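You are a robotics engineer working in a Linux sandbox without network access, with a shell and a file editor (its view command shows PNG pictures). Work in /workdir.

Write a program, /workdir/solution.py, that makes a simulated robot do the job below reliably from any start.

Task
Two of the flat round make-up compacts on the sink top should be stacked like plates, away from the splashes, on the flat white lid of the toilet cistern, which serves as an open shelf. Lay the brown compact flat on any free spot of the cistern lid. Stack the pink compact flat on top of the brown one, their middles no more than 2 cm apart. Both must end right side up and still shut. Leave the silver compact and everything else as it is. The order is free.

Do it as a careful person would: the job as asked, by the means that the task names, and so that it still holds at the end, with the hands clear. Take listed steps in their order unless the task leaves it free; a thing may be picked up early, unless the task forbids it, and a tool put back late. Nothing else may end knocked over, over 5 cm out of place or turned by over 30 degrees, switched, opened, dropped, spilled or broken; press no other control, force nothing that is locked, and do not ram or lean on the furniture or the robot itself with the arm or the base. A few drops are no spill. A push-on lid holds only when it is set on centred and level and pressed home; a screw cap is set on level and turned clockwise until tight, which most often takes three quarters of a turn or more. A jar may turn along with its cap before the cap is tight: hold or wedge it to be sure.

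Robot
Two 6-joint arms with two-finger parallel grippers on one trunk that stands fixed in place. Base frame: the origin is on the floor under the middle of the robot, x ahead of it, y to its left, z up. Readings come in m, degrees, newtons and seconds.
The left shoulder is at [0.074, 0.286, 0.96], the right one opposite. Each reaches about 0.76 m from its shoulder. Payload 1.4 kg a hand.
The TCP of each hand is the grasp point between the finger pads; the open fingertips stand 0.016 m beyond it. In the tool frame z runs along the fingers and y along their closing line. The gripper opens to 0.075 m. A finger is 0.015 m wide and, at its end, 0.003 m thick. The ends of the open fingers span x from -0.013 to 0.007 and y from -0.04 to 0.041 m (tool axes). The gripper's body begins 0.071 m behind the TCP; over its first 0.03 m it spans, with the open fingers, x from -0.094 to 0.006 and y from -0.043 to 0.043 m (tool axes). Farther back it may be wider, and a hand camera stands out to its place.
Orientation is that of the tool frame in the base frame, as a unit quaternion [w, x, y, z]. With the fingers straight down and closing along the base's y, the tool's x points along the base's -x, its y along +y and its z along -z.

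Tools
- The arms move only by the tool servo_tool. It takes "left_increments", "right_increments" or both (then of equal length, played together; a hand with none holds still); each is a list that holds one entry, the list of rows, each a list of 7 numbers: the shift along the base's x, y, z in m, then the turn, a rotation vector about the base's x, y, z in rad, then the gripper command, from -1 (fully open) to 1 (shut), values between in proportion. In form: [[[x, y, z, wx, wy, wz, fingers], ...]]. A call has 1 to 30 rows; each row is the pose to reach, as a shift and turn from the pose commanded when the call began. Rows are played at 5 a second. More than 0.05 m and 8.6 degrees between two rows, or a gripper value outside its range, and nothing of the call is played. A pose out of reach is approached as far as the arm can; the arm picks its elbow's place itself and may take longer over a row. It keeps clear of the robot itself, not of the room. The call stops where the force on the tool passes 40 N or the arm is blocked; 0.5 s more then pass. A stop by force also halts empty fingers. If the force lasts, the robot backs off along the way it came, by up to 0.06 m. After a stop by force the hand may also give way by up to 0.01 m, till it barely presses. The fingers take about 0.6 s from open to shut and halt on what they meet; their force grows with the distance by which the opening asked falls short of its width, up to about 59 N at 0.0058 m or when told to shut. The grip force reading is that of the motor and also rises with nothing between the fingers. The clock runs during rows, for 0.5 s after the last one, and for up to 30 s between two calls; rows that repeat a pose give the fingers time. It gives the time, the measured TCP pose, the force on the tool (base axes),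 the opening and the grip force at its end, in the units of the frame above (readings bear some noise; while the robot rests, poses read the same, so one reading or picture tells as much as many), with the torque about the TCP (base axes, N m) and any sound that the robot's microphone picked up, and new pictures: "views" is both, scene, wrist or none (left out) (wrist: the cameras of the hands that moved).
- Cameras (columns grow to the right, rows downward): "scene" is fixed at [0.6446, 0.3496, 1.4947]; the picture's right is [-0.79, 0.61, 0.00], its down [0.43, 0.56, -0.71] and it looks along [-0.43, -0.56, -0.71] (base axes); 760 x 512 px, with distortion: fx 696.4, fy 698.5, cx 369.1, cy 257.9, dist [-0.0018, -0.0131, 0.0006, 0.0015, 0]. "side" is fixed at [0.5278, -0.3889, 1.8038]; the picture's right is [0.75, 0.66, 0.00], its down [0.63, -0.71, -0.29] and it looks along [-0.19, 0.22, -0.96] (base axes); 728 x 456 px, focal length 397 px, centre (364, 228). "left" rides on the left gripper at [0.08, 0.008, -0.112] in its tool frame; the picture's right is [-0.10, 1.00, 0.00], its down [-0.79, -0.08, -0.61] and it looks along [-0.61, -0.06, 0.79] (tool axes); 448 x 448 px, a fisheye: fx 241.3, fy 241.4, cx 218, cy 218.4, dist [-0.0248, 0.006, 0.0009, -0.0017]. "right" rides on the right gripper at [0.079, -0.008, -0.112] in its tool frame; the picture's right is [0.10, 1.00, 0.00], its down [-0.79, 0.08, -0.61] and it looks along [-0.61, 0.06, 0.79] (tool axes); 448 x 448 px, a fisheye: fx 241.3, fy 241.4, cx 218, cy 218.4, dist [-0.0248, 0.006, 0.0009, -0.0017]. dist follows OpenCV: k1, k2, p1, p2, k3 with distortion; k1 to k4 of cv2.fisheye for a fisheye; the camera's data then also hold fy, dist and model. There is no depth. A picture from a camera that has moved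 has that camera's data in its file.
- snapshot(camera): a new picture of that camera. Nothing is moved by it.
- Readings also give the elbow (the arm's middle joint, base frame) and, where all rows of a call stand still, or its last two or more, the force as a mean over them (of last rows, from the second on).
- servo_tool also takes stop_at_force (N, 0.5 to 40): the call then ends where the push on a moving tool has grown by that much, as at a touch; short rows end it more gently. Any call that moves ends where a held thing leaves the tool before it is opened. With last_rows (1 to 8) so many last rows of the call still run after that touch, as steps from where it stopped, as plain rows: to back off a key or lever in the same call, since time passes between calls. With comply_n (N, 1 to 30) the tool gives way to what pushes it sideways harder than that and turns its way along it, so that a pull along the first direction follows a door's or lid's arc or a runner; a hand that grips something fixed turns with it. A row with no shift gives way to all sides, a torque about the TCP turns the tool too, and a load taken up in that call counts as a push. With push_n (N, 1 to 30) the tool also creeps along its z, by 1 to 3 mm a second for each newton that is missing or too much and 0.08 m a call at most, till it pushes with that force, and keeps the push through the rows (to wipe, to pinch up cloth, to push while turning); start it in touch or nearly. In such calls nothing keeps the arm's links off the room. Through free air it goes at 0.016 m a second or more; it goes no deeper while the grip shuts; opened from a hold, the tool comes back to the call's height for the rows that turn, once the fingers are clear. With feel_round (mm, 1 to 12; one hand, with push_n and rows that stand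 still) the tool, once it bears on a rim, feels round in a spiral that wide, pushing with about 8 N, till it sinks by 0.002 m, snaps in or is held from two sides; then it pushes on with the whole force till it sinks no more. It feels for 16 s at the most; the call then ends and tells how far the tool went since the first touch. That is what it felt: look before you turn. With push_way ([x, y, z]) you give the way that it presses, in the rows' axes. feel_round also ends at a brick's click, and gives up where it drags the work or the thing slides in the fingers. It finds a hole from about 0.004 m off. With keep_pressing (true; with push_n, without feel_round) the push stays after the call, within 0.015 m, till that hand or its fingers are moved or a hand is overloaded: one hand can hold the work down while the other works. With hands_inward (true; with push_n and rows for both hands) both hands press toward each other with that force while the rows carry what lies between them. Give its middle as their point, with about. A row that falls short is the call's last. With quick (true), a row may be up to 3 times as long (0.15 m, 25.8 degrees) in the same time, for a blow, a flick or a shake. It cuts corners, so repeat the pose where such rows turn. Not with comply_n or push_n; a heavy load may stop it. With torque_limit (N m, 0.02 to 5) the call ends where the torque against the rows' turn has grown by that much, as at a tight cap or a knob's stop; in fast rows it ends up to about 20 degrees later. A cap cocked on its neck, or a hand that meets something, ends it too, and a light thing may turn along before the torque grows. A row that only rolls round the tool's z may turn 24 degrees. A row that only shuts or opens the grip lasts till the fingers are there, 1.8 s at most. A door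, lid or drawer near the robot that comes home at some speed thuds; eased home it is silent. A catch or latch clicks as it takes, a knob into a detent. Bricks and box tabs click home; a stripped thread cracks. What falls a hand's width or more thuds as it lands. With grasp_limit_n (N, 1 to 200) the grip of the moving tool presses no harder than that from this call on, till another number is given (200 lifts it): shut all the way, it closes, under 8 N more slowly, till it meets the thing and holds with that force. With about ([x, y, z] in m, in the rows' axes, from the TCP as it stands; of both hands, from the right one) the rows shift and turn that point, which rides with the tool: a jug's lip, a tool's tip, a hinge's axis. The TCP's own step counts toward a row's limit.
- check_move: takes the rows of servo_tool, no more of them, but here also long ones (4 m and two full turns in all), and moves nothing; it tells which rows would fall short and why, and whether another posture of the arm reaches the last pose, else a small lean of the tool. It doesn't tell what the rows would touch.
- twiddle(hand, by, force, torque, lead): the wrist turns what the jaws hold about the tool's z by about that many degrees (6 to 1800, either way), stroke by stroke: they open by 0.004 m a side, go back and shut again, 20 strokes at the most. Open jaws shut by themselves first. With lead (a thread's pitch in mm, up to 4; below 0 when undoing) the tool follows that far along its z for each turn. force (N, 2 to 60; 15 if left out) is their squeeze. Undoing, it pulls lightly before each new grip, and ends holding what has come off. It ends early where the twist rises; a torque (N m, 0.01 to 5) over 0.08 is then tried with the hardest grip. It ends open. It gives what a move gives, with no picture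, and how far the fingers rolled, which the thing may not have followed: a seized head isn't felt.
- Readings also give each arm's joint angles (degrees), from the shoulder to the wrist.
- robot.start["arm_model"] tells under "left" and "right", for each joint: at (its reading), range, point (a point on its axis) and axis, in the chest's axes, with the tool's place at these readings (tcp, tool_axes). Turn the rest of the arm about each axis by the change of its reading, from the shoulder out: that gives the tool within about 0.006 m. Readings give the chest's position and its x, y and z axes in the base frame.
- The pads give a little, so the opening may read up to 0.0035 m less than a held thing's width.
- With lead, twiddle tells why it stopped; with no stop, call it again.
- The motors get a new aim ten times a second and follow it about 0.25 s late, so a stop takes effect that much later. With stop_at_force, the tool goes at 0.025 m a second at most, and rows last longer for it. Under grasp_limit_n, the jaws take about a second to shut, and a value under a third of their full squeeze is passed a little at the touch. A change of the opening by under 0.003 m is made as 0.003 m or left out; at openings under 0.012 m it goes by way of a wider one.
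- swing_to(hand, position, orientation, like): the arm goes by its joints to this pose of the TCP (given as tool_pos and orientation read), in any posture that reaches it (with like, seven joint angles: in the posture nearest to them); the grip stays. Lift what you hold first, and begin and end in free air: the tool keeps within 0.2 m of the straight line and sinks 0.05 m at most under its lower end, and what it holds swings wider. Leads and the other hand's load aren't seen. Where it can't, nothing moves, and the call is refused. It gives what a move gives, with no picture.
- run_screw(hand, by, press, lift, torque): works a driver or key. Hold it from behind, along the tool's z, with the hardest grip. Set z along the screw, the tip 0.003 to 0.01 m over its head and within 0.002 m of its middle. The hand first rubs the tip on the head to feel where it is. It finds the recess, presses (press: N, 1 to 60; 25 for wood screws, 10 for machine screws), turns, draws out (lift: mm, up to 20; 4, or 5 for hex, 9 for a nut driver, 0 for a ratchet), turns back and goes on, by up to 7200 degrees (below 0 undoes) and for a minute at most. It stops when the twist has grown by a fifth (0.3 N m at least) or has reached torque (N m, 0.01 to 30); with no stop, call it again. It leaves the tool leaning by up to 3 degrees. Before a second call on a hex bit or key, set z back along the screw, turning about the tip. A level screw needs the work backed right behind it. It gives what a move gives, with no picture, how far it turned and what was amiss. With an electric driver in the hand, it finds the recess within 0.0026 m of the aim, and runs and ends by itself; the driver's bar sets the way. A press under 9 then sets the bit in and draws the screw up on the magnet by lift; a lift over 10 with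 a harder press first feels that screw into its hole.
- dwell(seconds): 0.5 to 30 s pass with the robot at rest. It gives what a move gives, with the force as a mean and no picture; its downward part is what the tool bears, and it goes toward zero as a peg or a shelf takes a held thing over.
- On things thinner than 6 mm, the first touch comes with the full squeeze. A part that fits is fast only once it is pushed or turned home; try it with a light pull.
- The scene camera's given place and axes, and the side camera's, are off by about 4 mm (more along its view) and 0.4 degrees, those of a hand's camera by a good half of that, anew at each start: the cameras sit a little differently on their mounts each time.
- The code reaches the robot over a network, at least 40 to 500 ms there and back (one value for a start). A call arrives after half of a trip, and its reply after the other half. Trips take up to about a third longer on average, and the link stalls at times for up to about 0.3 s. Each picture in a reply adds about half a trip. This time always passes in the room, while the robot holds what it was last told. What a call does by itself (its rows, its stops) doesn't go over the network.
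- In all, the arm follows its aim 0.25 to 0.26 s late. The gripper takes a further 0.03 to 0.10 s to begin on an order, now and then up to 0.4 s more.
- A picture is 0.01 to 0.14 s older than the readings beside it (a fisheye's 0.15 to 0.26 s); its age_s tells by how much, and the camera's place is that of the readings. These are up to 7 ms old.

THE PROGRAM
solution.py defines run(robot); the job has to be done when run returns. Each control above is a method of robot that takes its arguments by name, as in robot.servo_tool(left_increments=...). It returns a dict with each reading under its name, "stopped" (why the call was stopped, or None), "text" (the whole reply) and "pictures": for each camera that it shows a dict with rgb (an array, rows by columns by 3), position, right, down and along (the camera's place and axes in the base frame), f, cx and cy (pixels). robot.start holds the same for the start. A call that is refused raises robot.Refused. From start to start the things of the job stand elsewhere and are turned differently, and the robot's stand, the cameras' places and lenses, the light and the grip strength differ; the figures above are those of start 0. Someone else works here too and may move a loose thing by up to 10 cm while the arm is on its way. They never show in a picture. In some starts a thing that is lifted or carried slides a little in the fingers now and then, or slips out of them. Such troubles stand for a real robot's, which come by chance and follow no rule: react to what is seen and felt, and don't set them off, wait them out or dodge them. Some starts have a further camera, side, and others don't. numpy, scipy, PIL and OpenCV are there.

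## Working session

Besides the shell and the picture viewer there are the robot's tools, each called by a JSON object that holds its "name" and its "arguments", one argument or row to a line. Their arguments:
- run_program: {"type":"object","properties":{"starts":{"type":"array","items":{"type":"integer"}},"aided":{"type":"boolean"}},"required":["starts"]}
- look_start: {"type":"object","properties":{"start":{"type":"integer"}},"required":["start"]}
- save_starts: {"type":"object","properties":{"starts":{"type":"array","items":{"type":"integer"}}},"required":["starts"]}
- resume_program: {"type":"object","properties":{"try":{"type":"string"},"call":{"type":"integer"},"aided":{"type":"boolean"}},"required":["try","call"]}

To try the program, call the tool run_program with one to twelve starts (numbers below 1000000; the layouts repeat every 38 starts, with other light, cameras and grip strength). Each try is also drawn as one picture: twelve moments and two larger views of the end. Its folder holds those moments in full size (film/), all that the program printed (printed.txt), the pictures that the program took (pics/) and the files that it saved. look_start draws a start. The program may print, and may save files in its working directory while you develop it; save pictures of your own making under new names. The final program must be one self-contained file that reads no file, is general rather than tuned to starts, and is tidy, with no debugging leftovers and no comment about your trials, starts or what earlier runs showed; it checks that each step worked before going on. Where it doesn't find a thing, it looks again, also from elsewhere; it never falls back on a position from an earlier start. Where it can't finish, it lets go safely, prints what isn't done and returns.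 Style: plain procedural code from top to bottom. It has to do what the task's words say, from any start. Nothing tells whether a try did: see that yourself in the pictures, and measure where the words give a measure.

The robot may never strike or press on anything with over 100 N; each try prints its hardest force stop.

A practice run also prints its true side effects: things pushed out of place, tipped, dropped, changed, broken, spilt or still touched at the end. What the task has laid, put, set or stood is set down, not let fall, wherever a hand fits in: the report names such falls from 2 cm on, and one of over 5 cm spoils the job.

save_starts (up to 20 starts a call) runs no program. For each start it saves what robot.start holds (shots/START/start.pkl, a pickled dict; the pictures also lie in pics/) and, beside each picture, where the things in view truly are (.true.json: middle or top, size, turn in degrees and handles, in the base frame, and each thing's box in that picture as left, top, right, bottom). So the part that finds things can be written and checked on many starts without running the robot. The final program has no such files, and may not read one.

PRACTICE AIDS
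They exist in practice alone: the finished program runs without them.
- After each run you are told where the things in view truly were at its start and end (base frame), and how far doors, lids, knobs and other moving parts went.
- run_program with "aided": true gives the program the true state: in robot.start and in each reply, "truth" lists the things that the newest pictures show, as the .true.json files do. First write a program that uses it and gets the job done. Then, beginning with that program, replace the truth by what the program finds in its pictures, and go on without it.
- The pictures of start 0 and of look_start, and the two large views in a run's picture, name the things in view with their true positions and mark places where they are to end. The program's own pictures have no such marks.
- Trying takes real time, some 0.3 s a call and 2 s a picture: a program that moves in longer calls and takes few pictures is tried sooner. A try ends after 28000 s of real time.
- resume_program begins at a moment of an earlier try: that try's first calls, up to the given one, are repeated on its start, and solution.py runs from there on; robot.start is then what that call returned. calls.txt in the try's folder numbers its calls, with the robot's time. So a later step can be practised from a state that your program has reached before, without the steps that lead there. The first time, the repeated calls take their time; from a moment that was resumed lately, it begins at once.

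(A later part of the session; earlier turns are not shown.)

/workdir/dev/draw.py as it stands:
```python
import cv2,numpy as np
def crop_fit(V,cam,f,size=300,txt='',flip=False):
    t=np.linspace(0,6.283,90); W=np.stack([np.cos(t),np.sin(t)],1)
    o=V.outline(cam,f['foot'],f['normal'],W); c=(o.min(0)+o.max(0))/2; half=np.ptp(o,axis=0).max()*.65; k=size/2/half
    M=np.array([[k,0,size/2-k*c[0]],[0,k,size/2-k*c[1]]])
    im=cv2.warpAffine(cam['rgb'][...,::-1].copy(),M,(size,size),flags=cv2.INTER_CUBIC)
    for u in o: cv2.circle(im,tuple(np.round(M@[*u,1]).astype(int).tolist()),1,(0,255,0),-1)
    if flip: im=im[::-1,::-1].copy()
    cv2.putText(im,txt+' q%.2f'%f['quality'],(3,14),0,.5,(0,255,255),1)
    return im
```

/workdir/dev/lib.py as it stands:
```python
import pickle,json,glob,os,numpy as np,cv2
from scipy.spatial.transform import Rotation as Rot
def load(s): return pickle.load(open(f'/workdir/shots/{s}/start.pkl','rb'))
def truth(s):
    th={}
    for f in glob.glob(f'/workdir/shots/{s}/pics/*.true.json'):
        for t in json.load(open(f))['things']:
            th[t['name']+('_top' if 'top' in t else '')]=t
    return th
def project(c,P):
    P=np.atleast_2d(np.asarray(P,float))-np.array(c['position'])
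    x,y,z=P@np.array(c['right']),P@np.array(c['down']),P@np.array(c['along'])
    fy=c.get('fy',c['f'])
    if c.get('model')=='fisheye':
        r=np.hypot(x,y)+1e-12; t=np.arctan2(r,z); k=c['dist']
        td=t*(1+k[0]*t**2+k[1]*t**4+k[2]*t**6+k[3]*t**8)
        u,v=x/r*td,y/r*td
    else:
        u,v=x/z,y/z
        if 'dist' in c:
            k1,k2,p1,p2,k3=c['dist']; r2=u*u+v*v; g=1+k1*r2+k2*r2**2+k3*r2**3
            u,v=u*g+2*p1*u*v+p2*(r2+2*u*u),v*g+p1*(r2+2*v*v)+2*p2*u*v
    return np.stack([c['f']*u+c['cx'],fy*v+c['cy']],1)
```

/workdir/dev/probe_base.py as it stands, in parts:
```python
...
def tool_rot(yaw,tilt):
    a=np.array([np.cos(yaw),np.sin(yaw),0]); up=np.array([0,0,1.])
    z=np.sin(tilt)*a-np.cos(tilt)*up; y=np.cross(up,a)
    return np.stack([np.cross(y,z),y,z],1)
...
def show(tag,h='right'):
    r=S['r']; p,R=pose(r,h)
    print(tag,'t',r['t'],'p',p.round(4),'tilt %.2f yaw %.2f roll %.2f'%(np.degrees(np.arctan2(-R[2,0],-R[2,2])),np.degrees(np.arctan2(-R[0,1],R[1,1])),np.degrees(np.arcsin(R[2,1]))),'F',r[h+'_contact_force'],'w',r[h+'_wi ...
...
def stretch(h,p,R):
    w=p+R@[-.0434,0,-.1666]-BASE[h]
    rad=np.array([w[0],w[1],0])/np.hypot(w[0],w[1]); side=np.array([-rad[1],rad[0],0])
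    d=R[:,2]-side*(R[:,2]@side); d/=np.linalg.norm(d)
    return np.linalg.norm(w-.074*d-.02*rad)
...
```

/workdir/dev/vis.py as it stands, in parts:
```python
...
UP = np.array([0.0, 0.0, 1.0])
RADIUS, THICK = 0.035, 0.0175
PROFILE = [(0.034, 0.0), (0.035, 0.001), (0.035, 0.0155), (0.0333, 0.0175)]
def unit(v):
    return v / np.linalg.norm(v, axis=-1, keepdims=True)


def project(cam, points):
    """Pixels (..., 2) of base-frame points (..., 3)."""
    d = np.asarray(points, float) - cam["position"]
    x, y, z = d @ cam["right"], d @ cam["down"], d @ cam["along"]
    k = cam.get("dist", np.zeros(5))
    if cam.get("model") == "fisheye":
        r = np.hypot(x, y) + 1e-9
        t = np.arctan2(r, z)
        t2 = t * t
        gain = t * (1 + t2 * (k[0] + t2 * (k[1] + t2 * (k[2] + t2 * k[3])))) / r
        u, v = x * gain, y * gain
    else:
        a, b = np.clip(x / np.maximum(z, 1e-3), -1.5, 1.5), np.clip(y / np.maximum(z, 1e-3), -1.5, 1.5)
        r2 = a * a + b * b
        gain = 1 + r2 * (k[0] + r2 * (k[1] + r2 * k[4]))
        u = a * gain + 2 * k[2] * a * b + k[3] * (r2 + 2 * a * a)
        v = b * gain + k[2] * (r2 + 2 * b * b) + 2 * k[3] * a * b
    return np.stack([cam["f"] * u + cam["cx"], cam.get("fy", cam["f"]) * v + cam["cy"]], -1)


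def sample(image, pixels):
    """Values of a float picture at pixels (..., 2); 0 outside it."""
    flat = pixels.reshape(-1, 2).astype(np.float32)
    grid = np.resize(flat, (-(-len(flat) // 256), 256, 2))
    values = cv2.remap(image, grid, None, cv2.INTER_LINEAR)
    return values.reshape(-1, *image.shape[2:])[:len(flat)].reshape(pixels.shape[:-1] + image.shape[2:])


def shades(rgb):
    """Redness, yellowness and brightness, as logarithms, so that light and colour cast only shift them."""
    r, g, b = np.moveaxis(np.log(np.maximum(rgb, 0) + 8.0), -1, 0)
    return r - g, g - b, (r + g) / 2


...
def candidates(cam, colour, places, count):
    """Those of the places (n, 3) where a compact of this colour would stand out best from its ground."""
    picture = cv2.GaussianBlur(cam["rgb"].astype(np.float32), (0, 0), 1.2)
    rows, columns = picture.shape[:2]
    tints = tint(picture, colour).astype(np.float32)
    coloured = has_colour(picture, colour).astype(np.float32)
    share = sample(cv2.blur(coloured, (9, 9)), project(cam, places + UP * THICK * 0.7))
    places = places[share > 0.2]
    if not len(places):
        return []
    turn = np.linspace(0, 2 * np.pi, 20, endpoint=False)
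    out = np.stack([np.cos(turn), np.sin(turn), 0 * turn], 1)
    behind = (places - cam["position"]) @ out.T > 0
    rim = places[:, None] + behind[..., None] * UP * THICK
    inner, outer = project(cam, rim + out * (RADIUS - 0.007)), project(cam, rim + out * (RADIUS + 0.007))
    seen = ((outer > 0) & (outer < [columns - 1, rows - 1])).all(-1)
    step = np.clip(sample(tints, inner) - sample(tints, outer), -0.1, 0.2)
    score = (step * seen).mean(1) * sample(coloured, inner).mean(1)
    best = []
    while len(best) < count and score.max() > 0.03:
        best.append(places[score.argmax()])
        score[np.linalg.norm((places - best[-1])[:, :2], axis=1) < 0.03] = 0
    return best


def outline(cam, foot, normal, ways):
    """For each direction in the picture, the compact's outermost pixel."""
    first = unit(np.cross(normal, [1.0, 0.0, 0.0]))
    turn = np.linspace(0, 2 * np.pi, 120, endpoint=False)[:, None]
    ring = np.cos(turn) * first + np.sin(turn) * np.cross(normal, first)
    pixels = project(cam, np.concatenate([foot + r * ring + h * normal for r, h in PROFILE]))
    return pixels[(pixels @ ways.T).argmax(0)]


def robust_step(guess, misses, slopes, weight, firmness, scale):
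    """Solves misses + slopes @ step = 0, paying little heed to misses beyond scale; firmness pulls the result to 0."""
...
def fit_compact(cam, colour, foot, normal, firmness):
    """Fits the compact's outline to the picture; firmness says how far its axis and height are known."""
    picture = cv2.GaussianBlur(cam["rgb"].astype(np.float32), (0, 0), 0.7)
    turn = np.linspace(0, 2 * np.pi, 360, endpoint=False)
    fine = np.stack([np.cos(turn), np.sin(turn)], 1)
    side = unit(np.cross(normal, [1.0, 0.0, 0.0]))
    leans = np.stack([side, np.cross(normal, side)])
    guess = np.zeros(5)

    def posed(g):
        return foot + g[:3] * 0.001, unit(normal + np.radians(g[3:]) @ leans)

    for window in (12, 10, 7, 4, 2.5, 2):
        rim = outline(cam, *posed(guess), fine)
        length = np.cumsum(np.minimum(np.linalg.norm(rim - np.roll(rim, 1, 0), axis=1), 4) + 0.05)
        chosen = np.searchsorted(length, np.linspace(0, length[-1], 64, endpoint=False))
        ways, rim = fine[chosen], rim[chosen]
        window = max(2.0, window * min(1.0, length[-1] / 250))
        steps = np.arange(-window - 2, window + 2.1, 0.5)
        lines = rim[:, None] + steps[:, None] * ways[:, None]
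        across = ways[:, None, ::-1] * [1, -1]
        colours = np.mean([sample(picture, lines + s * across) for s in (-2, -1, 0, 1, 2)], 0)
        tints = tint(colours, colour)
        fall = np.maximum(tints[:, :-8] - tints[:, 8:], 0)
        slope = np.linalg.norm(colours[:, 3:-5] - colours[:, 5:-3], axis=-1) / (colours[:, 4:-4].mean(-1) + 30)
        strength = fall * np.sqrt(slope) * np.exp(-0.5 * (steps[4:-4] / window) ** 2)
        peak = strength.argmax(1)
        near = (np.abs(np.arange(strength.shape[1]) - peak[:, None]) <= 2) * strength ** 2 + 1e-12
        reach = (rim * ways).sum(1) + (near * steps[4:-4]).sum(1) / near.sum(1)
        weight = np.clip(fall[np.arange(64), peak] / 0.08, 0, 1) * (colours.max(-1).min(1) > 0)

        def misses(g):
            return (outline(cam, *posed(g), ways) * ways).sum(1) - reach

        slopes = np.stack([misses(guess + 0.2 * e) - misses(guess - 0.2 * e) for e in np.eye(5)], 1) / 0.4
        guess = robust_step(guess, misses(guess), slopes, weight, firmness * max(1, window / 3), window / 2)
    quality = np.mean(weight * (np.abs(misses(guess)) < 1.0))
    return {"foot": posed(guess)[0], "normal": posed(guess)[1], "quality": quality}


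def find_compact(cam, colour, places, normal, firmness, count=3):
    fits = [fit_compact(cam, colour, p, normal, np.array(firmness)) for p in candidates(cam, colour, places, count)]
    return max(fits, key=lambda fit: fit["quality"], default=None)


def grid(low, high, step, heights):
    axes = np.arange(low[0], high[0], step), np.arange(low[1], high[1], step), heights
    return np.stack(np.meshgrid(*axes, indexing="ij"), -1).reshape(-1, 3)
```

```bash
cd /workdir; python3 - <<'E'
s=open('dev/vis.py').read()
s=s.replace('''def outline(cam, foot, normal, ways):
    """For each direction in the picture, the compact's outermost pixel."""
    first = unit(np.cross(normal, [1.0, 0.0, 0.0]))
    turn = np.linspace(0, 2 * np.pi, 120, endpoint=False)[:, None]
    ring = np.cos(turn) * first + np.sin(turn) * np.cross(normal, first)
    pixels = project(cam, np.concatenate([foot + r * ring + h * normal for r, h in PROFILE]))
    return pixels[(pixels @ ways.T).argmax(0)]
''','''def level_axes(normal):
    """Two axes in the plane with this normal, close to the base's x and y."""
    second = unit(np.cross(normal, [1.0, 0.0, 0.0]))
    return np.stack([np.cross(second, normal), second])


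def surface(foot, normal):
    """Points on the rims of a compact whose underside has its middle at foot."""
    ring = compass(120) @ level_axes(normal)
    return np.concatenate([foot + r * ring + h * normal for r, h in PROFILE])


def outline(cam, foot, normal, ways):
    """For each direction in the picture, the compact's outermost pixel and the point that it shows."""
    points = surface(foot, normal)
    pixels = project(cam, points)
    outermost = (pixels @ ways.T).argmax(0)
    return pixels[outermost], points[outermost]


def cover(cam, point_sets):
    """A mask of the pixels that these convex bodies take up."""
    mask = np.zeros(cam["rgb"].shape[:2], np.float32)
    for points in point_sets:
        cv2.fillConvexPoly(mask, cv2.convexHull(np.round(project(cam, points)).astype(np.int32)), 1.0)
    return cv2.dilate(mask, np.ones((7, 7)))


def hidden(cam, points):
    """Which of the points lie behind the camera's own fingers or behind another compact."""
    pixels = project(cam, points)
    rows, columns = cam["rgb"].shape[:2]
    unseen = ((pixels < 2) | (pixels > [columns - 3, rows - 3])).any(-1)
    if "fingers" in cam:
        aside = np.abs((points - cam["tcp"]) @ cam["closing"]) > cam["width"] / 2 + 0.001
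        unseen |= aside & (sample(cam["fingers"], pixels) > 0)
    if "screen" in cam:
        unseen |= sample(cam["screen"], pixels) > 0
    return unseen
''')
s=s.replace('''def project(cam''','''def compass(count):
    turn = np.linspace(0, 2 * np.pi, count, endpoint=False)
    return np.stack([np.cos(turn), np.sin(turn)], 1)


def project(cam''')
s=s.replace('''    turn = np.linspace(0, 2 * np.pi, 360, endpoint=False)
    fine = np.stack([np.cos(turn), np.sin(turn)], 1)
    side = unit(np.cross(normal, [1.0, 0.0, 0.0]))
    leans = np.stack([side, np.cross(normal, side)])
''','''    fine, leans = compass(360), level_axes(normal)
''')
s=s.replace("rim = outline(cam, *posed(guess), fine)","rim, points = outline(cam, *posed(guess), fine)")
s=s.replace("ways, rim = fine[chosen], rim[chosen]","ways, rim, seen = fine[chosen], rim[chosen], ~hidden(cam, points[chosen])")
s=s.replace("* (colours.max(-1).min(1) > 0)","* seen").replace("(outline(cam, *posed(g), ways) * ways)","(outline(cam, *posed(g), ways)[0] * ways)")
s=s.replace('''    quality = np.mean(weight * (np.abs(misses(guess)) < 1.0))
    return {"foot": posed(guess)[0], "normal": posed(guess)[1], "quality": quality}''','''    quality = np.sum(weight * (np.abs(misses(guess)) < 1.0)) / max(seen.sum(), 44)
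    return {"foot": posed(guess)[0], "normal": posed(guess)[1], "quality": quality}


def read_lid(cam, fit):
    """The lid's colour, the heading of its lettering and how plainly that shows. The tab sits square to it."""
    steps = np.arange(-0.028, 0.0281, 0.001)
    flat = np.stack(np.meshgrid(steps, steps, indexing="ij"), -1).reshape(-1, 2)
    flat = flat[np.linalg.norm(flat, axis=1) <= 0.028]
    points = fit["foot"] + THICK * fit["normal"] + flat @ level_axes(fit["normal"])
    seen = ~hidden(cam, points)
    if seen.mean() < 0.3:
        return None, 0.0, 0.0
    flat, colours = flat[seen], sample(cam["rgb"].astype(np.float32), project(cam, points[seen]))
    bright = shades(colours)[2]
    x, y = flat.T / 0.028
    terms = np.stack([x * 0 + 1, x, y, x * x, x * y, y * y], 1)
    marks = robust_step(np.zeros(6), np.median(bright) - bright, terms, np.ones(len(x)), np.ones(6), 0.06)
    marks = np.abs(bright - np.median(bright) - terms @ marks)
    headings = np.radians(np.arange(0, 180, 3))
    along, across = flat @ [np.cos(headings), np.sin(headings)], flat @ [-np.sin(headings), np.cos(headings)]
    band = np.exp(-0.5 * (across / 0.003) ** 2) * (np.abs(along) < 0.018) * (np.abs(along) > 0.004)
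    ink = marks @ band / (band.sum(0) + 1e-6)
    return np.median(colours, 0), headings[ink.argmax()], ink.max() / (np.median(ink) + 0.005)''')
s=s.replace('''    turn = np.linspace(0, 2 * np.pi, 20, endpoint=False)
    out = np.stack([np.cos(turn), np.sin(turn), 0 * turn], 1)
''','''    out = compass(20) @ level_axes(UP)
''').replace("    rows, columns = picture.shape[:2]\n","")
s=s.replace('''    seen = ((outer > 0) & (outer < [columns - 1, rows - 1])).all(-1)
    step = np.clip(sample(tints, inner) - sample(tints, outer), -0.1, 0.2)
    score = (step * seen).mean(1) * sample(coloured, inner).mean(1)''','''    seen = ~hidden(cam, rim + out * RADIUS)
    count_seen = np.maximum(seen.sum(1), 15)
    step = np.clip(sample(tints, inner) - sample(tints, outer), -0.1, 0.2)
    score = (step * seen).sum(1) * (sample(coloured, inner) * seen).sum(1) / count_seen ** 2''')
s+='''

FINGER_FACE = [(0.006, 0.0168), (-0.007, 0.0168), (-0.0155, 0.007), (-0.026, -0.009), (-0.05, -0.045), (0.006, -0.06)]
FINGER_BACK = [(0.0168, 0.0028), (0.014, 0.0033), (0.0, 0.0058), (-0.01, 0.008), (-0.02, 0.0121), (-0.04, 0.0207),
               (-0.06, 0.026)]


def finger_edges(side, width):
    """The inner and the outer edge of a finger, as its camera sees them, in tool axes."""
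    inner = np.array([(x, side * (width / 2 + 0.0005), z) for x, z in FINGER_FACE])
    outer = np.array([(0.006, side * (width / 2 + thick), z) for z, thick in FINGER_BACK])
    return inner, outer


def pose(reading, hand):
    w, x, y, z = reading[hand + "_orientation"]
    return np.array(reading[hand + "_tool_pos"], float), Rotation.from_quat([x, y, z, w]).as_matrix()


def hand_view(reading, hand, mount):
    """The hand's picture, with the camera's place corrected by mount and with a mask of the fingers."""
    tcp, axes = pose(reading, hand)
    width = reading[hand + "_width"]
    cam = dict(reading["pictures"][hand], tcp=tcp, closing=axes[:, 1], width=width)
    cam["position"] = cam["position"] + axes @ mount
    cam["fingers"] = cover(cam, [tcp + np.concatenate(finger_edges(side, width)) @ axes.T for side in (-1, 1)])
    return cam


def measure_mount(reading, hand):
    """How far the hand's camera sits off its given place (tool axes), from where the open fingers show."""
    tcp, axes = pose(reading, hand)
    cam = reading["pictures"][hand]
    grey = cv2.GaussianBlur(cam["rgb"].astype(np.float32).mean(2), (0, 0), 0.8)
    starts, ends, turns = [], [], []
    for side in (-1, 1):
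        inner, outer = finger_edges(side, reading[hand + "_width"])
        for edge, turn in ((inner[:4], -side), (outer[:6], side)):
            starts += list(edge[:-1])
            ends += list(edge[1:])
            turns += [turn] * (len(edge) - 1)
    starts, ends = tcp + np.array(starts) @ axes.T, tcp + np.array(ends) @ axes.T
    points = np.concatenate([starts + share * (ends - starts) for share in (0.2, 0.4, 0.6, 0.8)])
    ways = unit(project(cam, ends) - project(cam, starts))[:, ::-1] * [1, -1] * np.array(turns)[:, None]
    ways = np.tile(ways, (4, 1))
    guess = np.zeros(3)

    def shown(g):
        return project(cam, points - axes @ g * 0.001)

    for window in (10, 6, 3, 2):
        steps = np.arange(-window - 1, window + 1.1, 0.25)
        lines = sample(grey, shown(guess)[:, None] + steps[:, None] * ways[:, None])
        rise = np.maximum(lines[:, 8:] - lines[:, :-8], 0) * (lines[:, :-8] < 150)
        near = (np.abs(np.arange(rise.shape[1]) - rise.argmax(1)[:, None]) <= 3) * rise ** 2 + 1e-9
        misses = -(near * steps[4:-4]).sum(1) / near.sum(1)
        weight = np.clip((rise.max(1) - 4) / 12, 0, 1)
        slopes = np.stack([((shown(guess + e) - shown(guess)) * ways).sum(1) for e in np.eye(3)], 1)
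        guess = robust_step(guess, misses, slopes, weight, np.full(3, 0.25), window / 3)
    return guess * 0.001, np.mean(weight * (np.abs(misses) < 1.0))
'''
open('dev/vis.py','w').write(s)
E
sed -i "s/f\['normal'\],W);/f['normal'],W)[0];/" dev/draw.py
cat > dev/t9.py <<'E'
import sys,time; sys.path.insert(0,'dev')
from lib import load,truth
import vis as V, numpy as np, pickle
np.set_printoptions(suppress=True,linewidth=200)
for h in('right','left'):
    M=np.array([[*m*1000,q] for m,q in (V.measure_mount(load(s),h) for s in range(58))])
    print(h,M.mean(0).round(2),M.std(0).round(2),np.sort(M[:,3])[:8].round(2))
for run,s in(('003_start0',0),('004_start2',2),('004_start4',4)):
    L=pickle.load(open(f'runs/{run}/log.pkl','rb')); th=truth(s)
    print(s,[ (*(m*1000).round(1).tolist(),round(float(q),2)) for m,q in (V.measure_mount(r,'right') for t,r in L if 'right' in r['pictures'] and r['right_width']>.07)])
    for tag,r in L:
        for h in('left','right'):
            if h in r['pictures'] and tag in('hover','hover4','b high','b mid','p high','p mid','p low'):
              for n,col in(('bronzer','brown'),('blush','pink')):
                if s and tag[0]!=col[0]: continue
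                q=np.array(th[n+' compact']['centre']); cam=V.hand_view(r,h,V.measure_mount(L[0][1],h)[0]); t=time.time()
                f=V.find_compact(cam,col,V.grid(q-.06,q+.06,.004,np.arange(.812,.88,.008)),V.UP,[0,0,0,.15,.15])
                c,hd,k=V.read_lid(cam,f)
                print(s,tag,col,((f['foot']-q+[0,0,.005])*1000).round(1),np.degrees(f['normal'][:2]).round(1),'q%.2f'%f['quality'],c,'yaw err %.0f k %.1f'%((np.degrees(hd)-th[n+' compact']['yaw']+90)%180-90,k),'%.2fs'%(time.time()-t))
for col,n in(('brown','bronzer'),('pink','blush')):
  E=[]
  for s in range(58):
    th=truth(s); cam=load(s)['pictures']['scene']; q=np.array(th[n+' compact']['centre'])
    f=V.find_compact(cam,col,V.grid(q-.03,q+.03,.004,[.844]),V.UP,[0,0,2,2,2])
    if f: c,hd,k=V.read_lid(cam,f); E.append([(np.degrees(hd)-th[n+' compact']['yaw']+90)%180-90,k,*V.shades(c),V.shades(c)[0]-V.shades(c)[1]])
  E=np.array(E); print(col,E.min(0).round(2),E.max(0).round(2))
E
python3 dev/t9.py
```

```text
right [0.02 0.09 0.23 0.96] [1.87 1.49 2.16 0.04] [0.86 0.87 0.89 0.89 0.89 0.9  0.9  0.92]
left [ 0.34  0.65 -0.1   0.97] [1.93 1.7  2.14 0.05] [0.73 0.77 0.86 0.91 0.92 0.94 0.94 0.94]
0 [(-0.5, 1.2, 1.6, 0.9), (-0.5, 1.3, 1.8, 0.91), (-0.9, 1.1, 2.0, 0.92), (-0.9, 1.3, 2.1, 0.98), (-0.6, 1.2, 1.6, 1.0), (-0.9, 1.2, 1.6, 1.0)]
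0 hover brown [ 7.3 17.3  4.9] [-2.9 -0.2] q1.00 [85.990234 54.731445 36.875   ] yaw err 1 k 4.3 0.09s
0 hover pink [ 6.7 20.2 10.9] [-2.1 -0.7] q1.00 [175.88086 111.21875 106.97949] yaw err 4 k 2.5 0.07s
0 hover4 brown [ 5.4 13.8  5.1] [-2.3 -0.7] q0.83 [73.9375   48.780273 34.609375] yaw err 1 k 3.8 0.08s
0 hover4 pink [ 2.7 13.6 11.4] [-1.1 -0.1] q0.98 [162.625   101.65625  97.84473] yaw err 4 k 2.2 0.07s
2 [(-1.1, -1.3, 0.0, 0.96), (-0.8, -1.6, 0.5, 0.99), (-1.4, -1.5, 0.5, 0.97), (-1.1, -1.4, 0.6, 0.87), (-1.1, -1.9, 0.6, 0.8), (-0.9, -0.7, 0.5, 0.94), (-0.9, -1.2, 0.3, 1.0)]
2 b high brown [ 2.5 25.7  8.4] [-0.7 -5.5] q0.97 [118.71484  80.0459   54.50586] yaw err -5 k 4.7 0.07s
2 b mid brown [ 0.8 19.1  8.5] [-2.  -6.2] q1.00 [89.850586 60.882812 41.5     ] yaw err -5 k 4.5 0.06s
2 p high pink [ 8.  16.9 21.9] [-3.8 -5.7] q1.00 [187.1875  116.75195 109.74219] yaw err -3 k 3.5 0.07s
2 p mid pink [ 5.7 11.2 19.6] [-2.9 -6.1] q1.00 [201.7461  125.21289 117.52344] yaw err -3 k 3.3 0.07s
2 p low pink [29.4 15.8 38.8] [-8.3 -4.7] q0.81 [173.98438 106.2666   98.09766] yaw err -6 k 1.3 0.04s
4 [(-2.2, 0.7, 1.0, 0.9), (-2.8, 0.7, 1.2, 0.97), (-2.8, 1.1, 1.3, 0.98), (-3.1, 0.4, 1.2, 1.0), (-2.7, 0.7, 0.9, 0.99)]
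4 b high brown [4.4 6.7 0.4] [-1.2  0.4] q0.91 [105.84375   72.15625   51.885742] yaw err -1 k 4.9 0.06s
4 b mid brown [3.  7.7 1.3] [-2.5 -0.5] q1.00 [84.302734 57.98242  42.335938] yaw err -1 k 4.5 0.07s
4 p high pink [ -1.6   3.5 -13.3] [ 2.4 -0.9] q1.00 [152.71875   95.634766  97.375   ] yaw err 0 k 3.8 0.06s
4 p mid pink [  1.3   2.8 -10. ] [ 2.9 -1.1] q1.00 [155.        96.5625    98.259766] yaw err 0 k 3.9 0.06s
4 p low pink [ 3.8  1.  -8.2] [ 2.9 -1.3] q1.00 [126.89746  79.09375  81.15625] yaw err 0 k 3.5 0.06s
brown [-2.    4.16  0.33  0.27  4.31 -0.08] [4.   5.58 0.53 0.56 4.92 0.07]
pink [-3.    2.87  0.17 -0.04  4.96  0.16] [4.   4.4  0.49 0.09 5.49 0.42]
```

```bash
cd /workdir
python3 - <<'E'
import sys; sys.path.insert(0,'dev')
from probe_base import *
for lim in(.49,.505):
  print('lim',lim)
  for t in (20,25,30,35,40,45):
    row=[]
    for off in(0,15,25,35,45):
        R=tool_rot(np.radians(off),np.radians(t))
        row.append(max(d for d in np.arange(.4,.8,.001) if stretch('right',np.array([.06+d,-.3,.856])-R@[-.002,0,.01],R)<lim))
    print(t,np.round(row,3))
E
```

```text
lim 0.49
20 [0.534 0.532 0.53  0.525 0.52 ]
25 [0.557 0.555 0.55  0.544 0.535]
30 [0.58  0.577 0.571 0.563 0.551]
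35 [0.603 0.599 0.592 0.581 0.567]
40 [0.625 0.621 0.612 0.599 0.583]
45 [0.647 0.641 0.632 0.617 0.598]
lim 0.505
20 [0.55  0.548 0.545 0.541 0.535]
25 [0.573 0.57  0.566 0.56  0.551]
30 [0.596 0.593 0.587 0.578 0.567]
35 [0.619 0.615 0.607 0.597 0.583]
40 [0.641 0.636 0.628 0.615 0.598]
45 [0.662 0.657 0.647 0.633 0.614]
```

```bash
cd /workdir; cat > dev/act.py <<'E'


SHOULDER = {"left": np.array([0.06, 0.3, 0.96]), "right": np.array([0.06, -0.3, 0.96])}
GRIP = np.array([-0.002, 0.0, 0.010])
TIP = np.array([0.006, 0.0, 0.0168])
COUNTER_Z, CISTERN_Z = 0.844, 0.745
NEAR = 0.565
OPEN, SHUT = -1.0, 1.0


def log(bot, tag, *words):  # DEV
    print(f"{bot['now']['t']:6.1f} {tag}", *[np.round(w, 4) if not isinstance(w, str) else w for w in words], file=bot["log"])  # DEV


def flat_way(yaw):
    return np.array([np.cos(yaw), np.sin(yaw), 0.0])


def hand_axes(yaw, tilt, up=UP):
    """Tool axes with a level closing line and the fingers leaning out from straight down toward the heading yaw."""
    across = unit(np.cross(up, flat_way(yaw)))
    along = np.sin(tilt) * np.cross(across, up) - np.cos(tilt) * up
    return np.stack([np.cross(across, along), across, along], 1)


def bearing(hand, point):
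    """Heading and level distance of a point from the arm's base."""
    x, y = (point - SHOULDER[hand])[:2]
    return np.arctan2(y, x), np.hypot(x, y)


def stretch(hand, tcp, axes):
    """The distance from shoulder to wrist for this pose; a straight arm has 0.516."""
    wrist = tcp + axes @ [-0.0434, 0.0, -0.1666] - SHOULDER[hand]
    out = unit(wrist * [1, 1, 0])
    link = unit(out * (axes[:, 2] @ out) + UP * axes[2, 2])
    return np.linalg.norm(wrist - 0.074 * link - 0.02 * out)


def play(bot, hand, rows, **options):
    rows = [[float(v) for v in row] + [bot["grip"][hand]] for row in rows]
    bot["now"] = bot["robot"].servo_tool(**{hand + "_increments": [rows]}, **options)
    bot["all"].append(bot["now"])  # DEV
    p, R = pose(bot["now"], hand)  # DEV
    log(bot, f"  [{len(bot['all']) - 1}] {hand}", p, "F", bot["now"][hand + "_contact_force"], "w", bot["now"][hand + "_width"], bot["now"][hand + "_finger_force"], str(bot["now"]["stopped"] or ""))  # DEV
    return not bot["now"]["stopped"]


def move(bot, hand, tcp, axes=None, step=0.03, **options):
    """Goes straight from the measured pose to this one and comes to rest. False if the robot stopped on the way."""
    here, now_axes = pose(bot["now"], hand)
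    turn = np.zeros(3) if axes is None else Rotation.from_matrix(axes @ now_axes.T).as_rotvec()
    change = np.concatenate([tcp - here, turn])
    count = int(np.clip(np.ceil(max(np.linalg.norm(tcp - here) / step, np.linalg.norm(turn) / 0.1)), 1, 28))
    return play(bot, hand, [change * min(k / count, 1) for k in range(1, count + 3)], **options)


def settle(bot, hand, tcp, axes, tolerance=0.0015, step=0.015):
    """Moves, then takes up what the joints' friction has left over."""
    for _ in range(4):
        if not move(bot, hand, tcp, axes, step):
            return False
        if np.linalg.norm(pose(bot["now"], hand)[0] - tcp) < tolerance:
            break
    return True


def set_fingers(bot, hand, grip, rows=5, **options):
    bot["grip"][hand] = grip
    return play(bot, hand, np.zeros((rows, 6)), **options)


def picture(bot, hand):
    """A picture from the hand at rest."""
    play(bot, hand, np.zeros((1, 6)), views="wrist")
    return hand_view(bot["now"], hand, bot["mount"][hand])


def look(bot, hand, colour, near, spread=0.04):
    """The compact as the hand's camera sees it, in the frame of the arm's readings; None if it isn't near there."""
    cam = picture(bot, hand)
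    for reach in (spread, 0.14):
        heights = near["foot"][2] + np.arange(-0.032, 0.033, 0.008) * min(1.0, reach / 0.04)
        fit = find_compact(cam, colour, grid(near["foot"] - reach, near["foot"] + reach, max(0.003, reach / 25), heights),
                           near["normal"], [0, 0, 0, 0.2, 0.2])
        if fit and fit["quality"] > 0.6:
            _, fit["lettering"], fit["plain"] = read_lid(cam, fit)
            log(bot, "look " + colour, fit["foot"], np.degrees(fit["normal"][:2]).round(1), "q", fit["quality"], "text", np.degrees(fit["lettering"]), fit["plain"])  # DEV
            return fit
    log(bot, "look " + colour, "none")  # DEV
    return None


def least_tilt(hand, point, offset, yaw, lowest, up=UP, limit=0.503):
    """The steepest hand, from the tilt lowest on (degrees), that brings the tool's point offset to point."""
    for tilt in np.radians(np.arange(lowest, 60)):
        axes = hand_axes(yaw, tilt, up)
        if stretch(hand, point - axes @ offset, axes) < limit:
            break
    return tilt


def drag(bot, hand, colour, fit):
    yaw = bearing(hand, fit["foot"])[0]
    ahead = flat_way(yaw)
    for back, above in ((0.05, 0.09), (0.02, 0.045), (0.01, 0.015)):
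        spot = fit["foot"] + THICK * fit["normal"] - 0.012 * ahead
        tilt = least_tilt(hand, spot, TIP, yaw, 40, fit["normal"])
        axes = hand_axes(yaw, tilt, fit["normal"])
        settle(bot, hand, spot - axes @ TIP - (back - 0.01) * ahead + above * fit["normal"], axes, 0.004, 0.03)
        fit = look(bot, hand, colour, fit)
        log(bot, "tilt", np.degrees(tilt))
        if fit is None:
            return
        if above < 0.05 and bot["grip"][hand] == OPEN:
            set_fingers(bot, hand, 0.8)
    spot = fit["foot"] + THICK * fit["normal"] - 0.012 * ahead
    settle(bot, hand, spot - axes @ TIP + 0.003 * UP, axes, 0.003)
    play(bot, hand, np.zeros((6, 6)), push_n=3, push_way=[0, 0, -1], views="wrist")
    for k in range(2):
        play(bot, hand, [[-0.005 * j, 0, 0, 0, 0, 0] for j in range(1, 8)], push_n=3, push_way=[0, 0, -1], views="wrist")
        log(bot, "true", str([(t["centre"], t["yaw"]) for t in bot["now"]["truth"] if t["name"] == "blush compact"]))
    move(bot, hand, pose(bot["now"], hand)[0] + 0.05 * UP, views="wrist")
    log(bot, "true", str([(t["centre"], t["yaw"]) for t in bot["now"]["truth"] if t["name"] == "blush compact"]))


def plan_grasp(fit):
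    """Heading and tilt for the grasp: within reach, and with the tab clear of the fingers."""
    radial = bearing("right", fit["foot"])[0]
    plans = []
    for swing in np.radians(np.arange(-45, 46, 5)):
        yaw = radial + swing
        tilt = least_tilt("right", fit["foot"] + 0.012 * UP, GRIP, yaw, 25, fit["normal"], 0.492)
        tab = np.degrees(np.arcsin(abs(np.cos(fit["lettering"] - yaw))))
        plans.append((abs(np.degrees(swing)) + 4 * max(0, tab - 35) + 2 * np.degrees(tilt), yaw, tilt))
    return min(plans)[1:]


def grasp(bot, colour, fit):
    hand = "right"
    yaw, tilt = bearing(hand, fit["foot"])[0], np.radians(25)
    for k, (back, above) in enumerate(((0.04, 0.09), (0.03, 0.04), (0.028, 0.003), (0.014, 0.001), (0.0, 0.0))):
        axes = hand_axes(yaw, tilt, fit["normal"])
        low = fit["foot"] - back * np.cross(axes[:, 1], fit["normal"]) + (above + 0.002 + (axes @ (GRIP - TIP)) @ fit["normal"]) * fit["normal"]
        settle(bot, hand, low - axes @ GRIP, axes, 0.0015 + above / 10, 0.03 if k < 2 else 0.01)
        fit = look(bot, hand, colour, fit, 0.04 if k < 2 else 0.015)
        if fit is None:
            return None
        tcp, axes = pose(bot["now"], hand)
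        log(bot, "rel", (axes.T @ (fit["foot"] - tcp)) * 1000, "tips", [(tcp + axes @ (TIP + [0, s * 0.0375, 0]) - fit["foot"]) @ fit["normal"] * 1000 for s in (-1, 1)])
        if k == 0:
            yaw, tilt = plan_grasp(fit)
            log(bot, "plan", np.degrees([yaw, tilt]))
    set_fingers(bot, hand, SHUT, 8, grasp_limit_n=30, views="wrist")
    move(bot, hand, pose(bot["now"], hand)[0] + 0.04 * UP, step=0.01)
    fit["foot"] = fit["foot"] + 0.04 * UP
    fit = look(bot, hand, colour, fit, 0.015)
    tcp, axes = pose(bot["now"], hand)
    log(bot, "held", (axes.T @ (fit["foot"] - tcp)) * 1000, axes.T @ fit["normal"])
    return tilt, axes.T @ (fit["foot"] - tcp), axes.T @ fit["normal"]


def run(robot):
    bot = {"robot": robot, "now": robot.start, "grip": {"left": OPEN, "right": OPEN}}
    bot.update(log=open("log.txt", "w"), all=[robot.start])  # DEV
    bot["mount"] = {hand: measure_mount(robot.start, hand)[0] for hand in SHOULDER}
    try:
        true = {t["name"] + "top" * ("top" in t): t for t in robot.start["truth"]}
        fits = {c: {"foot": np.array(true[n]["centre"]) - [0, 0, .005], "normal": UP} for c, n in (("brown", "bronzer compact"), ("pink", "blush compact"))}
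        move(bot, "left", np.array([0.27, 0.3, 1.03]))
        tilt, foot, normal = grasp(bot, "brown", fits["brown"])
        spot = np.array(true["cistern lidtop"]["top"]) + [0.01, 0.12, 0]
        axes = hand_axes(np.radians(-30), tilt)
        move(bot, "right", spot - axes @ foot + 0.15 * UP, axes, 0.02)
        move(bot, "right", spot - axes @ foot + 0.035 * UP, axes, 0.02, views="both")
        for k in range(5):
            play(bot, "right", np.zeros((5, 6)), push_n=3, push_way=[0, 0, -1], views="wrist")
            log(bot, "true", str([(t["centre"], t["tilt"]) for t in bot["now"]["truth"] if t["name"] == "bronzer compact"]))
        set_fingers(bot, "right", OPEN, views="wrist")
        move(bot, "right", pose(bot["now"], "right")[0] + 0.03 * UP - 0.03 * flat_way(np.radians(-30)), step=0.01, views="wrist")
        log(bot, "true", str([(t["centre"], t["tilt"]) for t in bot["now"]["truth"] if t["name"] == "bronzer compact"]))
        move(bot, "right", pose(bot["now"], "right")[0] + 0.2 * UP)
        drag(bot, "right" if bearing("right", fits["pink"]["foot"])[1] < 0.69 else "left", "pink", fits["pink"])
    finally:
        import pickle
        bot["log"].close()
        pickle.dump(bot["all"], open("log.pkl", "wb"))
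E
cat dev/vis.py dev/act.py > solution.py
```

```text
(no output)
```

{"name": "run_program", "arguments": {
  "starts": [2,4],
  "aided": true
}}

```text
start 2: the program ran to its end; ended at 70 s after 44 calls; force stops 0; side effects: none; picture: runs/006_start2/film.png
truly, at the start (base frame, m): bronzer compact middle [0.444, -0.033, 0.849], turned 95.0 degrees; cistern lid top [0.424, -0.401, 0.745], turned -94.0 degrees; blush compact middle [0.651, -0.035, 0.849], turned -81.0 degrees; shower curtain middle [0.322, 0.651, 1.049], its own corners [[0.019, 0.652, 0.171], [0.655, 0.637, 0.171], [0.63, 0.677, 1.93], [0.05, 0.717, 1.93]], 3% lying open; eye shadow compact lid middle [0.497, 0.51, 0.859], turned to -0.0 degrees (shut 0.0, open 115.0); air freshener can button middle [0.403, -0.507, 0.968], slid to -0.0 (shut 0.0, open 0.004); eye shadow compact middle [0.497, 0.51, 0.849], turned -90.0 degrees; bronzer compact lid middle [0.444, -0.033, 0.859], turned to -0.0 degrees (shut 0.0, open 115.0); air freshener can middle [0.403, -0.507, 0.853], turned -135.0 degrees; flush lever middle [0.337, -0.235, 0.671], turned to -0.0 degrees (shut 0.0, open 28.0); cistern lid middle [0.424, -0.401, 0.725], turned -94.0 degrees; wipes canister lid middle [0.382, -0.592, 0.953], turned to -0.0 degrees (shut 0.0, open 120.0); wipes canister middle [0.387, -0.592, 0.846], turned -120.0 degrees; shower liner middle [0.287, 0.774, 1.089], its own corners [[-0.059, 0.784, 0.252], [0.573, 0.82, 0.25], [0.6, 0.777, 1.93], [-0.02, 0.733, 1.93]], 4% lying open; toilet lid middle [0.288, -0.403, 0.627], turned to 97.5 degrees (shut 0.0, open 98.0); toilet seat middle [0.269, -0.402, 0.626], turned to 97.0 degrees (shut 0.0, open 97.0)
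truly, at the end (base frame, m): bronzer compact middle [0.432, -0.282, 0.749], turned 29.0 degrees; cistern lid top [0.424, -0.401, 0.745], turned -94.0 degrees; blush compact middle [0.659, -0.037, 0.849], turned -80.0 degrees; blush compact lid middle [0.659, -0.038, 0.859], turned to -0.0 degrees (shut 0.0, open 115.0); travel spray middle [0.725, 0.022, 0.876], turned -94.0 degrees; small hairbrush middle [0.729, 0.017, 0.901], turned -97.0 degrees; clear toiletry case middle [0.746, 0.002, 0.907], turned -94.0 degrees; toothbrush case middle [0.761, 0.021, 0.889], turned -94.0 degrees; travel toothpaste middle [0.759, 0.024, 0.925], turned -94.0 degrees; clear toiletry case lid middle [0.745, 0.024, 0.967], turned to -0.0 degrees (shut 0.0, open 95.0); bronzer compact lid middle [0.433, -0.283, 0.759], turned to -0.0 degrees (shut 0.0, open 115.0); pop-up stopper middle [0.595, 0.25, 0.734], slid to 0.0 (shut 0.0, open 0.012); sink cold tap middle [0.782, 0.196, 0.927], turned to 0.0 degrees (shut 0.0, open 80.0); eye shadow compact lid middle [0.497, 0.51, 0.859], turned to -0.0 degrees (shut 0.0, open 115.0); flush lever middle [0.337, -0.235, 0.671], turned to -0.0 degrees (shut 0.0, open 28.0); shower curtain middle [0.322, 0.651, 1.049], its own corners [[0.019, 0.652, 0.171], [0.655, 0.637, 0.171], [0.63, 0.677, 1.93], [0.05, 0.717, 1.93]], 3% lying open
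truly, parts that move: eye shadow compact lid turns from 0 (shut) to 115 (open) degrees: -0 at the start, -0 to -0 on the way, -0 at the end; air freshener can button slides from 0 (shut) to 4 (open) mm: -0 at the start, -0 to -0 on the way, -0 at the end; bronzer compact lid turns from 0 (shut) to 115 (open) degrees: -0 at the start, -0 to -0 on the way, -0 at the end; flush lever turns from 0 (shut) to 28 (open) degrees: -0 at the start, -0 to -0 on the way, -0 at the end; wipes canister lid turns from 0 (shut) to 120 (open) degrees: -0 at the start, -0 to -0 on the way, -0 at the end; toilet lid turns from 0 (shut) to 98 (open) degrees: 97.5 at the start, 97.5 to 97.5 on the way, 97.5 at the end; toilet seat turns from 0 (shut) to 97 (open) degrees: 97 at the start, 97 to 97 on the way, 97 at the end; blush compact lid turns from 0 (shut) to 115 (open) degrees: -0 at the start, -0 to -0 on the way, -0 at the end

start 4: the program ran to its end; ended at 68 s after 40 calls; force stops 0; side effects: none; picture: runs/006_start4/film.png
truly, at the start (base frame, m): bronzer compact middle [0.48, 0.026, 0.849], turned -65.0 degrees; cistern lid top [0.474, -0.351, 0.745], turned -94.0 degrees; blush compact middle [0.703, 0.053, 0.849], turned -6.0 degrees; shower curtain middle [0.372, 0.701, 1.049], its own corners [[0.069, 0.702, 0.171], [0.705, 0.687, 0.171], [0.68, 0.727, 1.93], [0.1, 0.767, 1.93]], 3% lying open; bronzer compact lid middle [0.48, 0.026, 0.859], turned to -0.0 degrees (shut 0.0, open 115.0); air freshener can button middle [0.453, -0.457, 0.968], slid to -0.0 (shut 0.0, open 0.004); flush lever middle [0.387, -0.185, 0.671], turned to -0.0 degrees (shut 0.0, open 28.0); air freshener can middle [0.453, -0.457, 0.853], turned -135.0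 degrees; cistern lid middle [0.474, -0.351, 0.725], turned -94.0 degrees; eye shadow compact lid middle [0.635, 0.56, 0.859], turned to -0.0 degrees (shut 0.0, open 115.0); shower liner middle [0.337, 0.824, 1.089], its own corners [[-0.009, 0.834, 0.252], [0.623, 0.87, 0.25], [0.65, 0.827, 1.93], [0.03, 0.783, 1.93]], 4% lying open; eye shadow compact middle [0.635, 0.56, 0.849], turned -90.0 degrees; wipes canister lid middle [0.432, -0.542, 0.953], turned to -0.0 degrees (shut 0.0, open 120.0); toilet seat middle [0.319, -0.352, 0.626], turned to 97.0 degrees (shut 0.0, open 97.0); toilet lid middle [0.338, -0.353, 0.627], turned to 97.5 degrees (shut 0.0, open 98.0); wipes canister middle [0.437, -0.542, 0.846], turned -120.0 degrees
truly, at the end (base frame, m): bronzer compact middle [0.484, -0.23, 0.749], turned -133.0 degrees; cistern lid top [0.474, -0.351, 0.745], turned -94.0 degrees; blush compact middle [0.703, 0.053, 0.849], turned -6.0 degrees; blush compact lid middle [0.703, 0.052, 0.859], turned to -0.0 degrees (shut 0.0, open 115.0); travel spray middle [0.775, 0.072, 0.876], turned -94.0 degrees; small hairbrush middle [0.779, 0.067, 0.901], turned -97.0 degrees; clear toiletry case middle [0.796, 0.052, 0.907], turned -94.0 degrees; toothbrush case middle [0.811, 0.071, 0.889], turned -94.0 degrees; travel toothpaste middle [0.809, 0.073, 0.925], turned -94.0 degrees; clear toiletry case lid middle [0.795, 0.074, 0.967], turned to -0.0 degrees (shut 0.0, open 95.0); bronzer compact lid middle [0.484, -0.23, 0.759], turned to -0.0 degrees (shut 0.0, open 115.0); air freshener can button middle [0.453, -0.457, 0.968], slid to -0.0 (shut 0.0, open 0.004); pop-up stopper middle [0.645, 0.3, 0.734], slid to 0.0 (shut 0.0, open 0.012); air freshener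 can middle [0.453, -0.457, 0.853], turned -135.0 degrees; sink cold tap middle [0.832, 0.246, 0.927], turned to 0.0 degrees (shut 0.0, open 80.0); cistern lid middle [0.474, -0.351, 0.725], turned -94.0 degrees
truly, parts that move: bronzer compact lid turns from 0 (shut) to 115 (open) degrees: -0 at the start, -0 to -0 on the way, -0 at the end; air freshener can button slides from 0 (shut) to 4 (open) mm: -0 at the start, -0 to -0 on the way, -0 at the end; flush lever turns from 0 (shut) to 28 (open) degrees: -0 at the start, -0 to -0 on the way, -0 at the end; eye shadow compact lid turns from 0 (shut) to 115 (open) degrees: -0 at the start, -0 to -0 on the way, -0 at the end; wipes canister lid turns from 0 (shut) to 120 (open) degrees: -0 at the start, -0 to -0 on the way, -0 at the end; toilet seat turns from 0 (shut) to 97 (open) degrees: 97 at the start, 97 to 97 on the way, 97 at the end; toilet lid turns from 0 (shut) to 98 (open) degrees: 97.5 at the start, 97.5 to 97.5 on the way, 97.5 at the end; blush compact lid turns from 0 (shut) to 115 (open) degrees: -0 at the start, -0 to -0 on the way, -0 at the end
```

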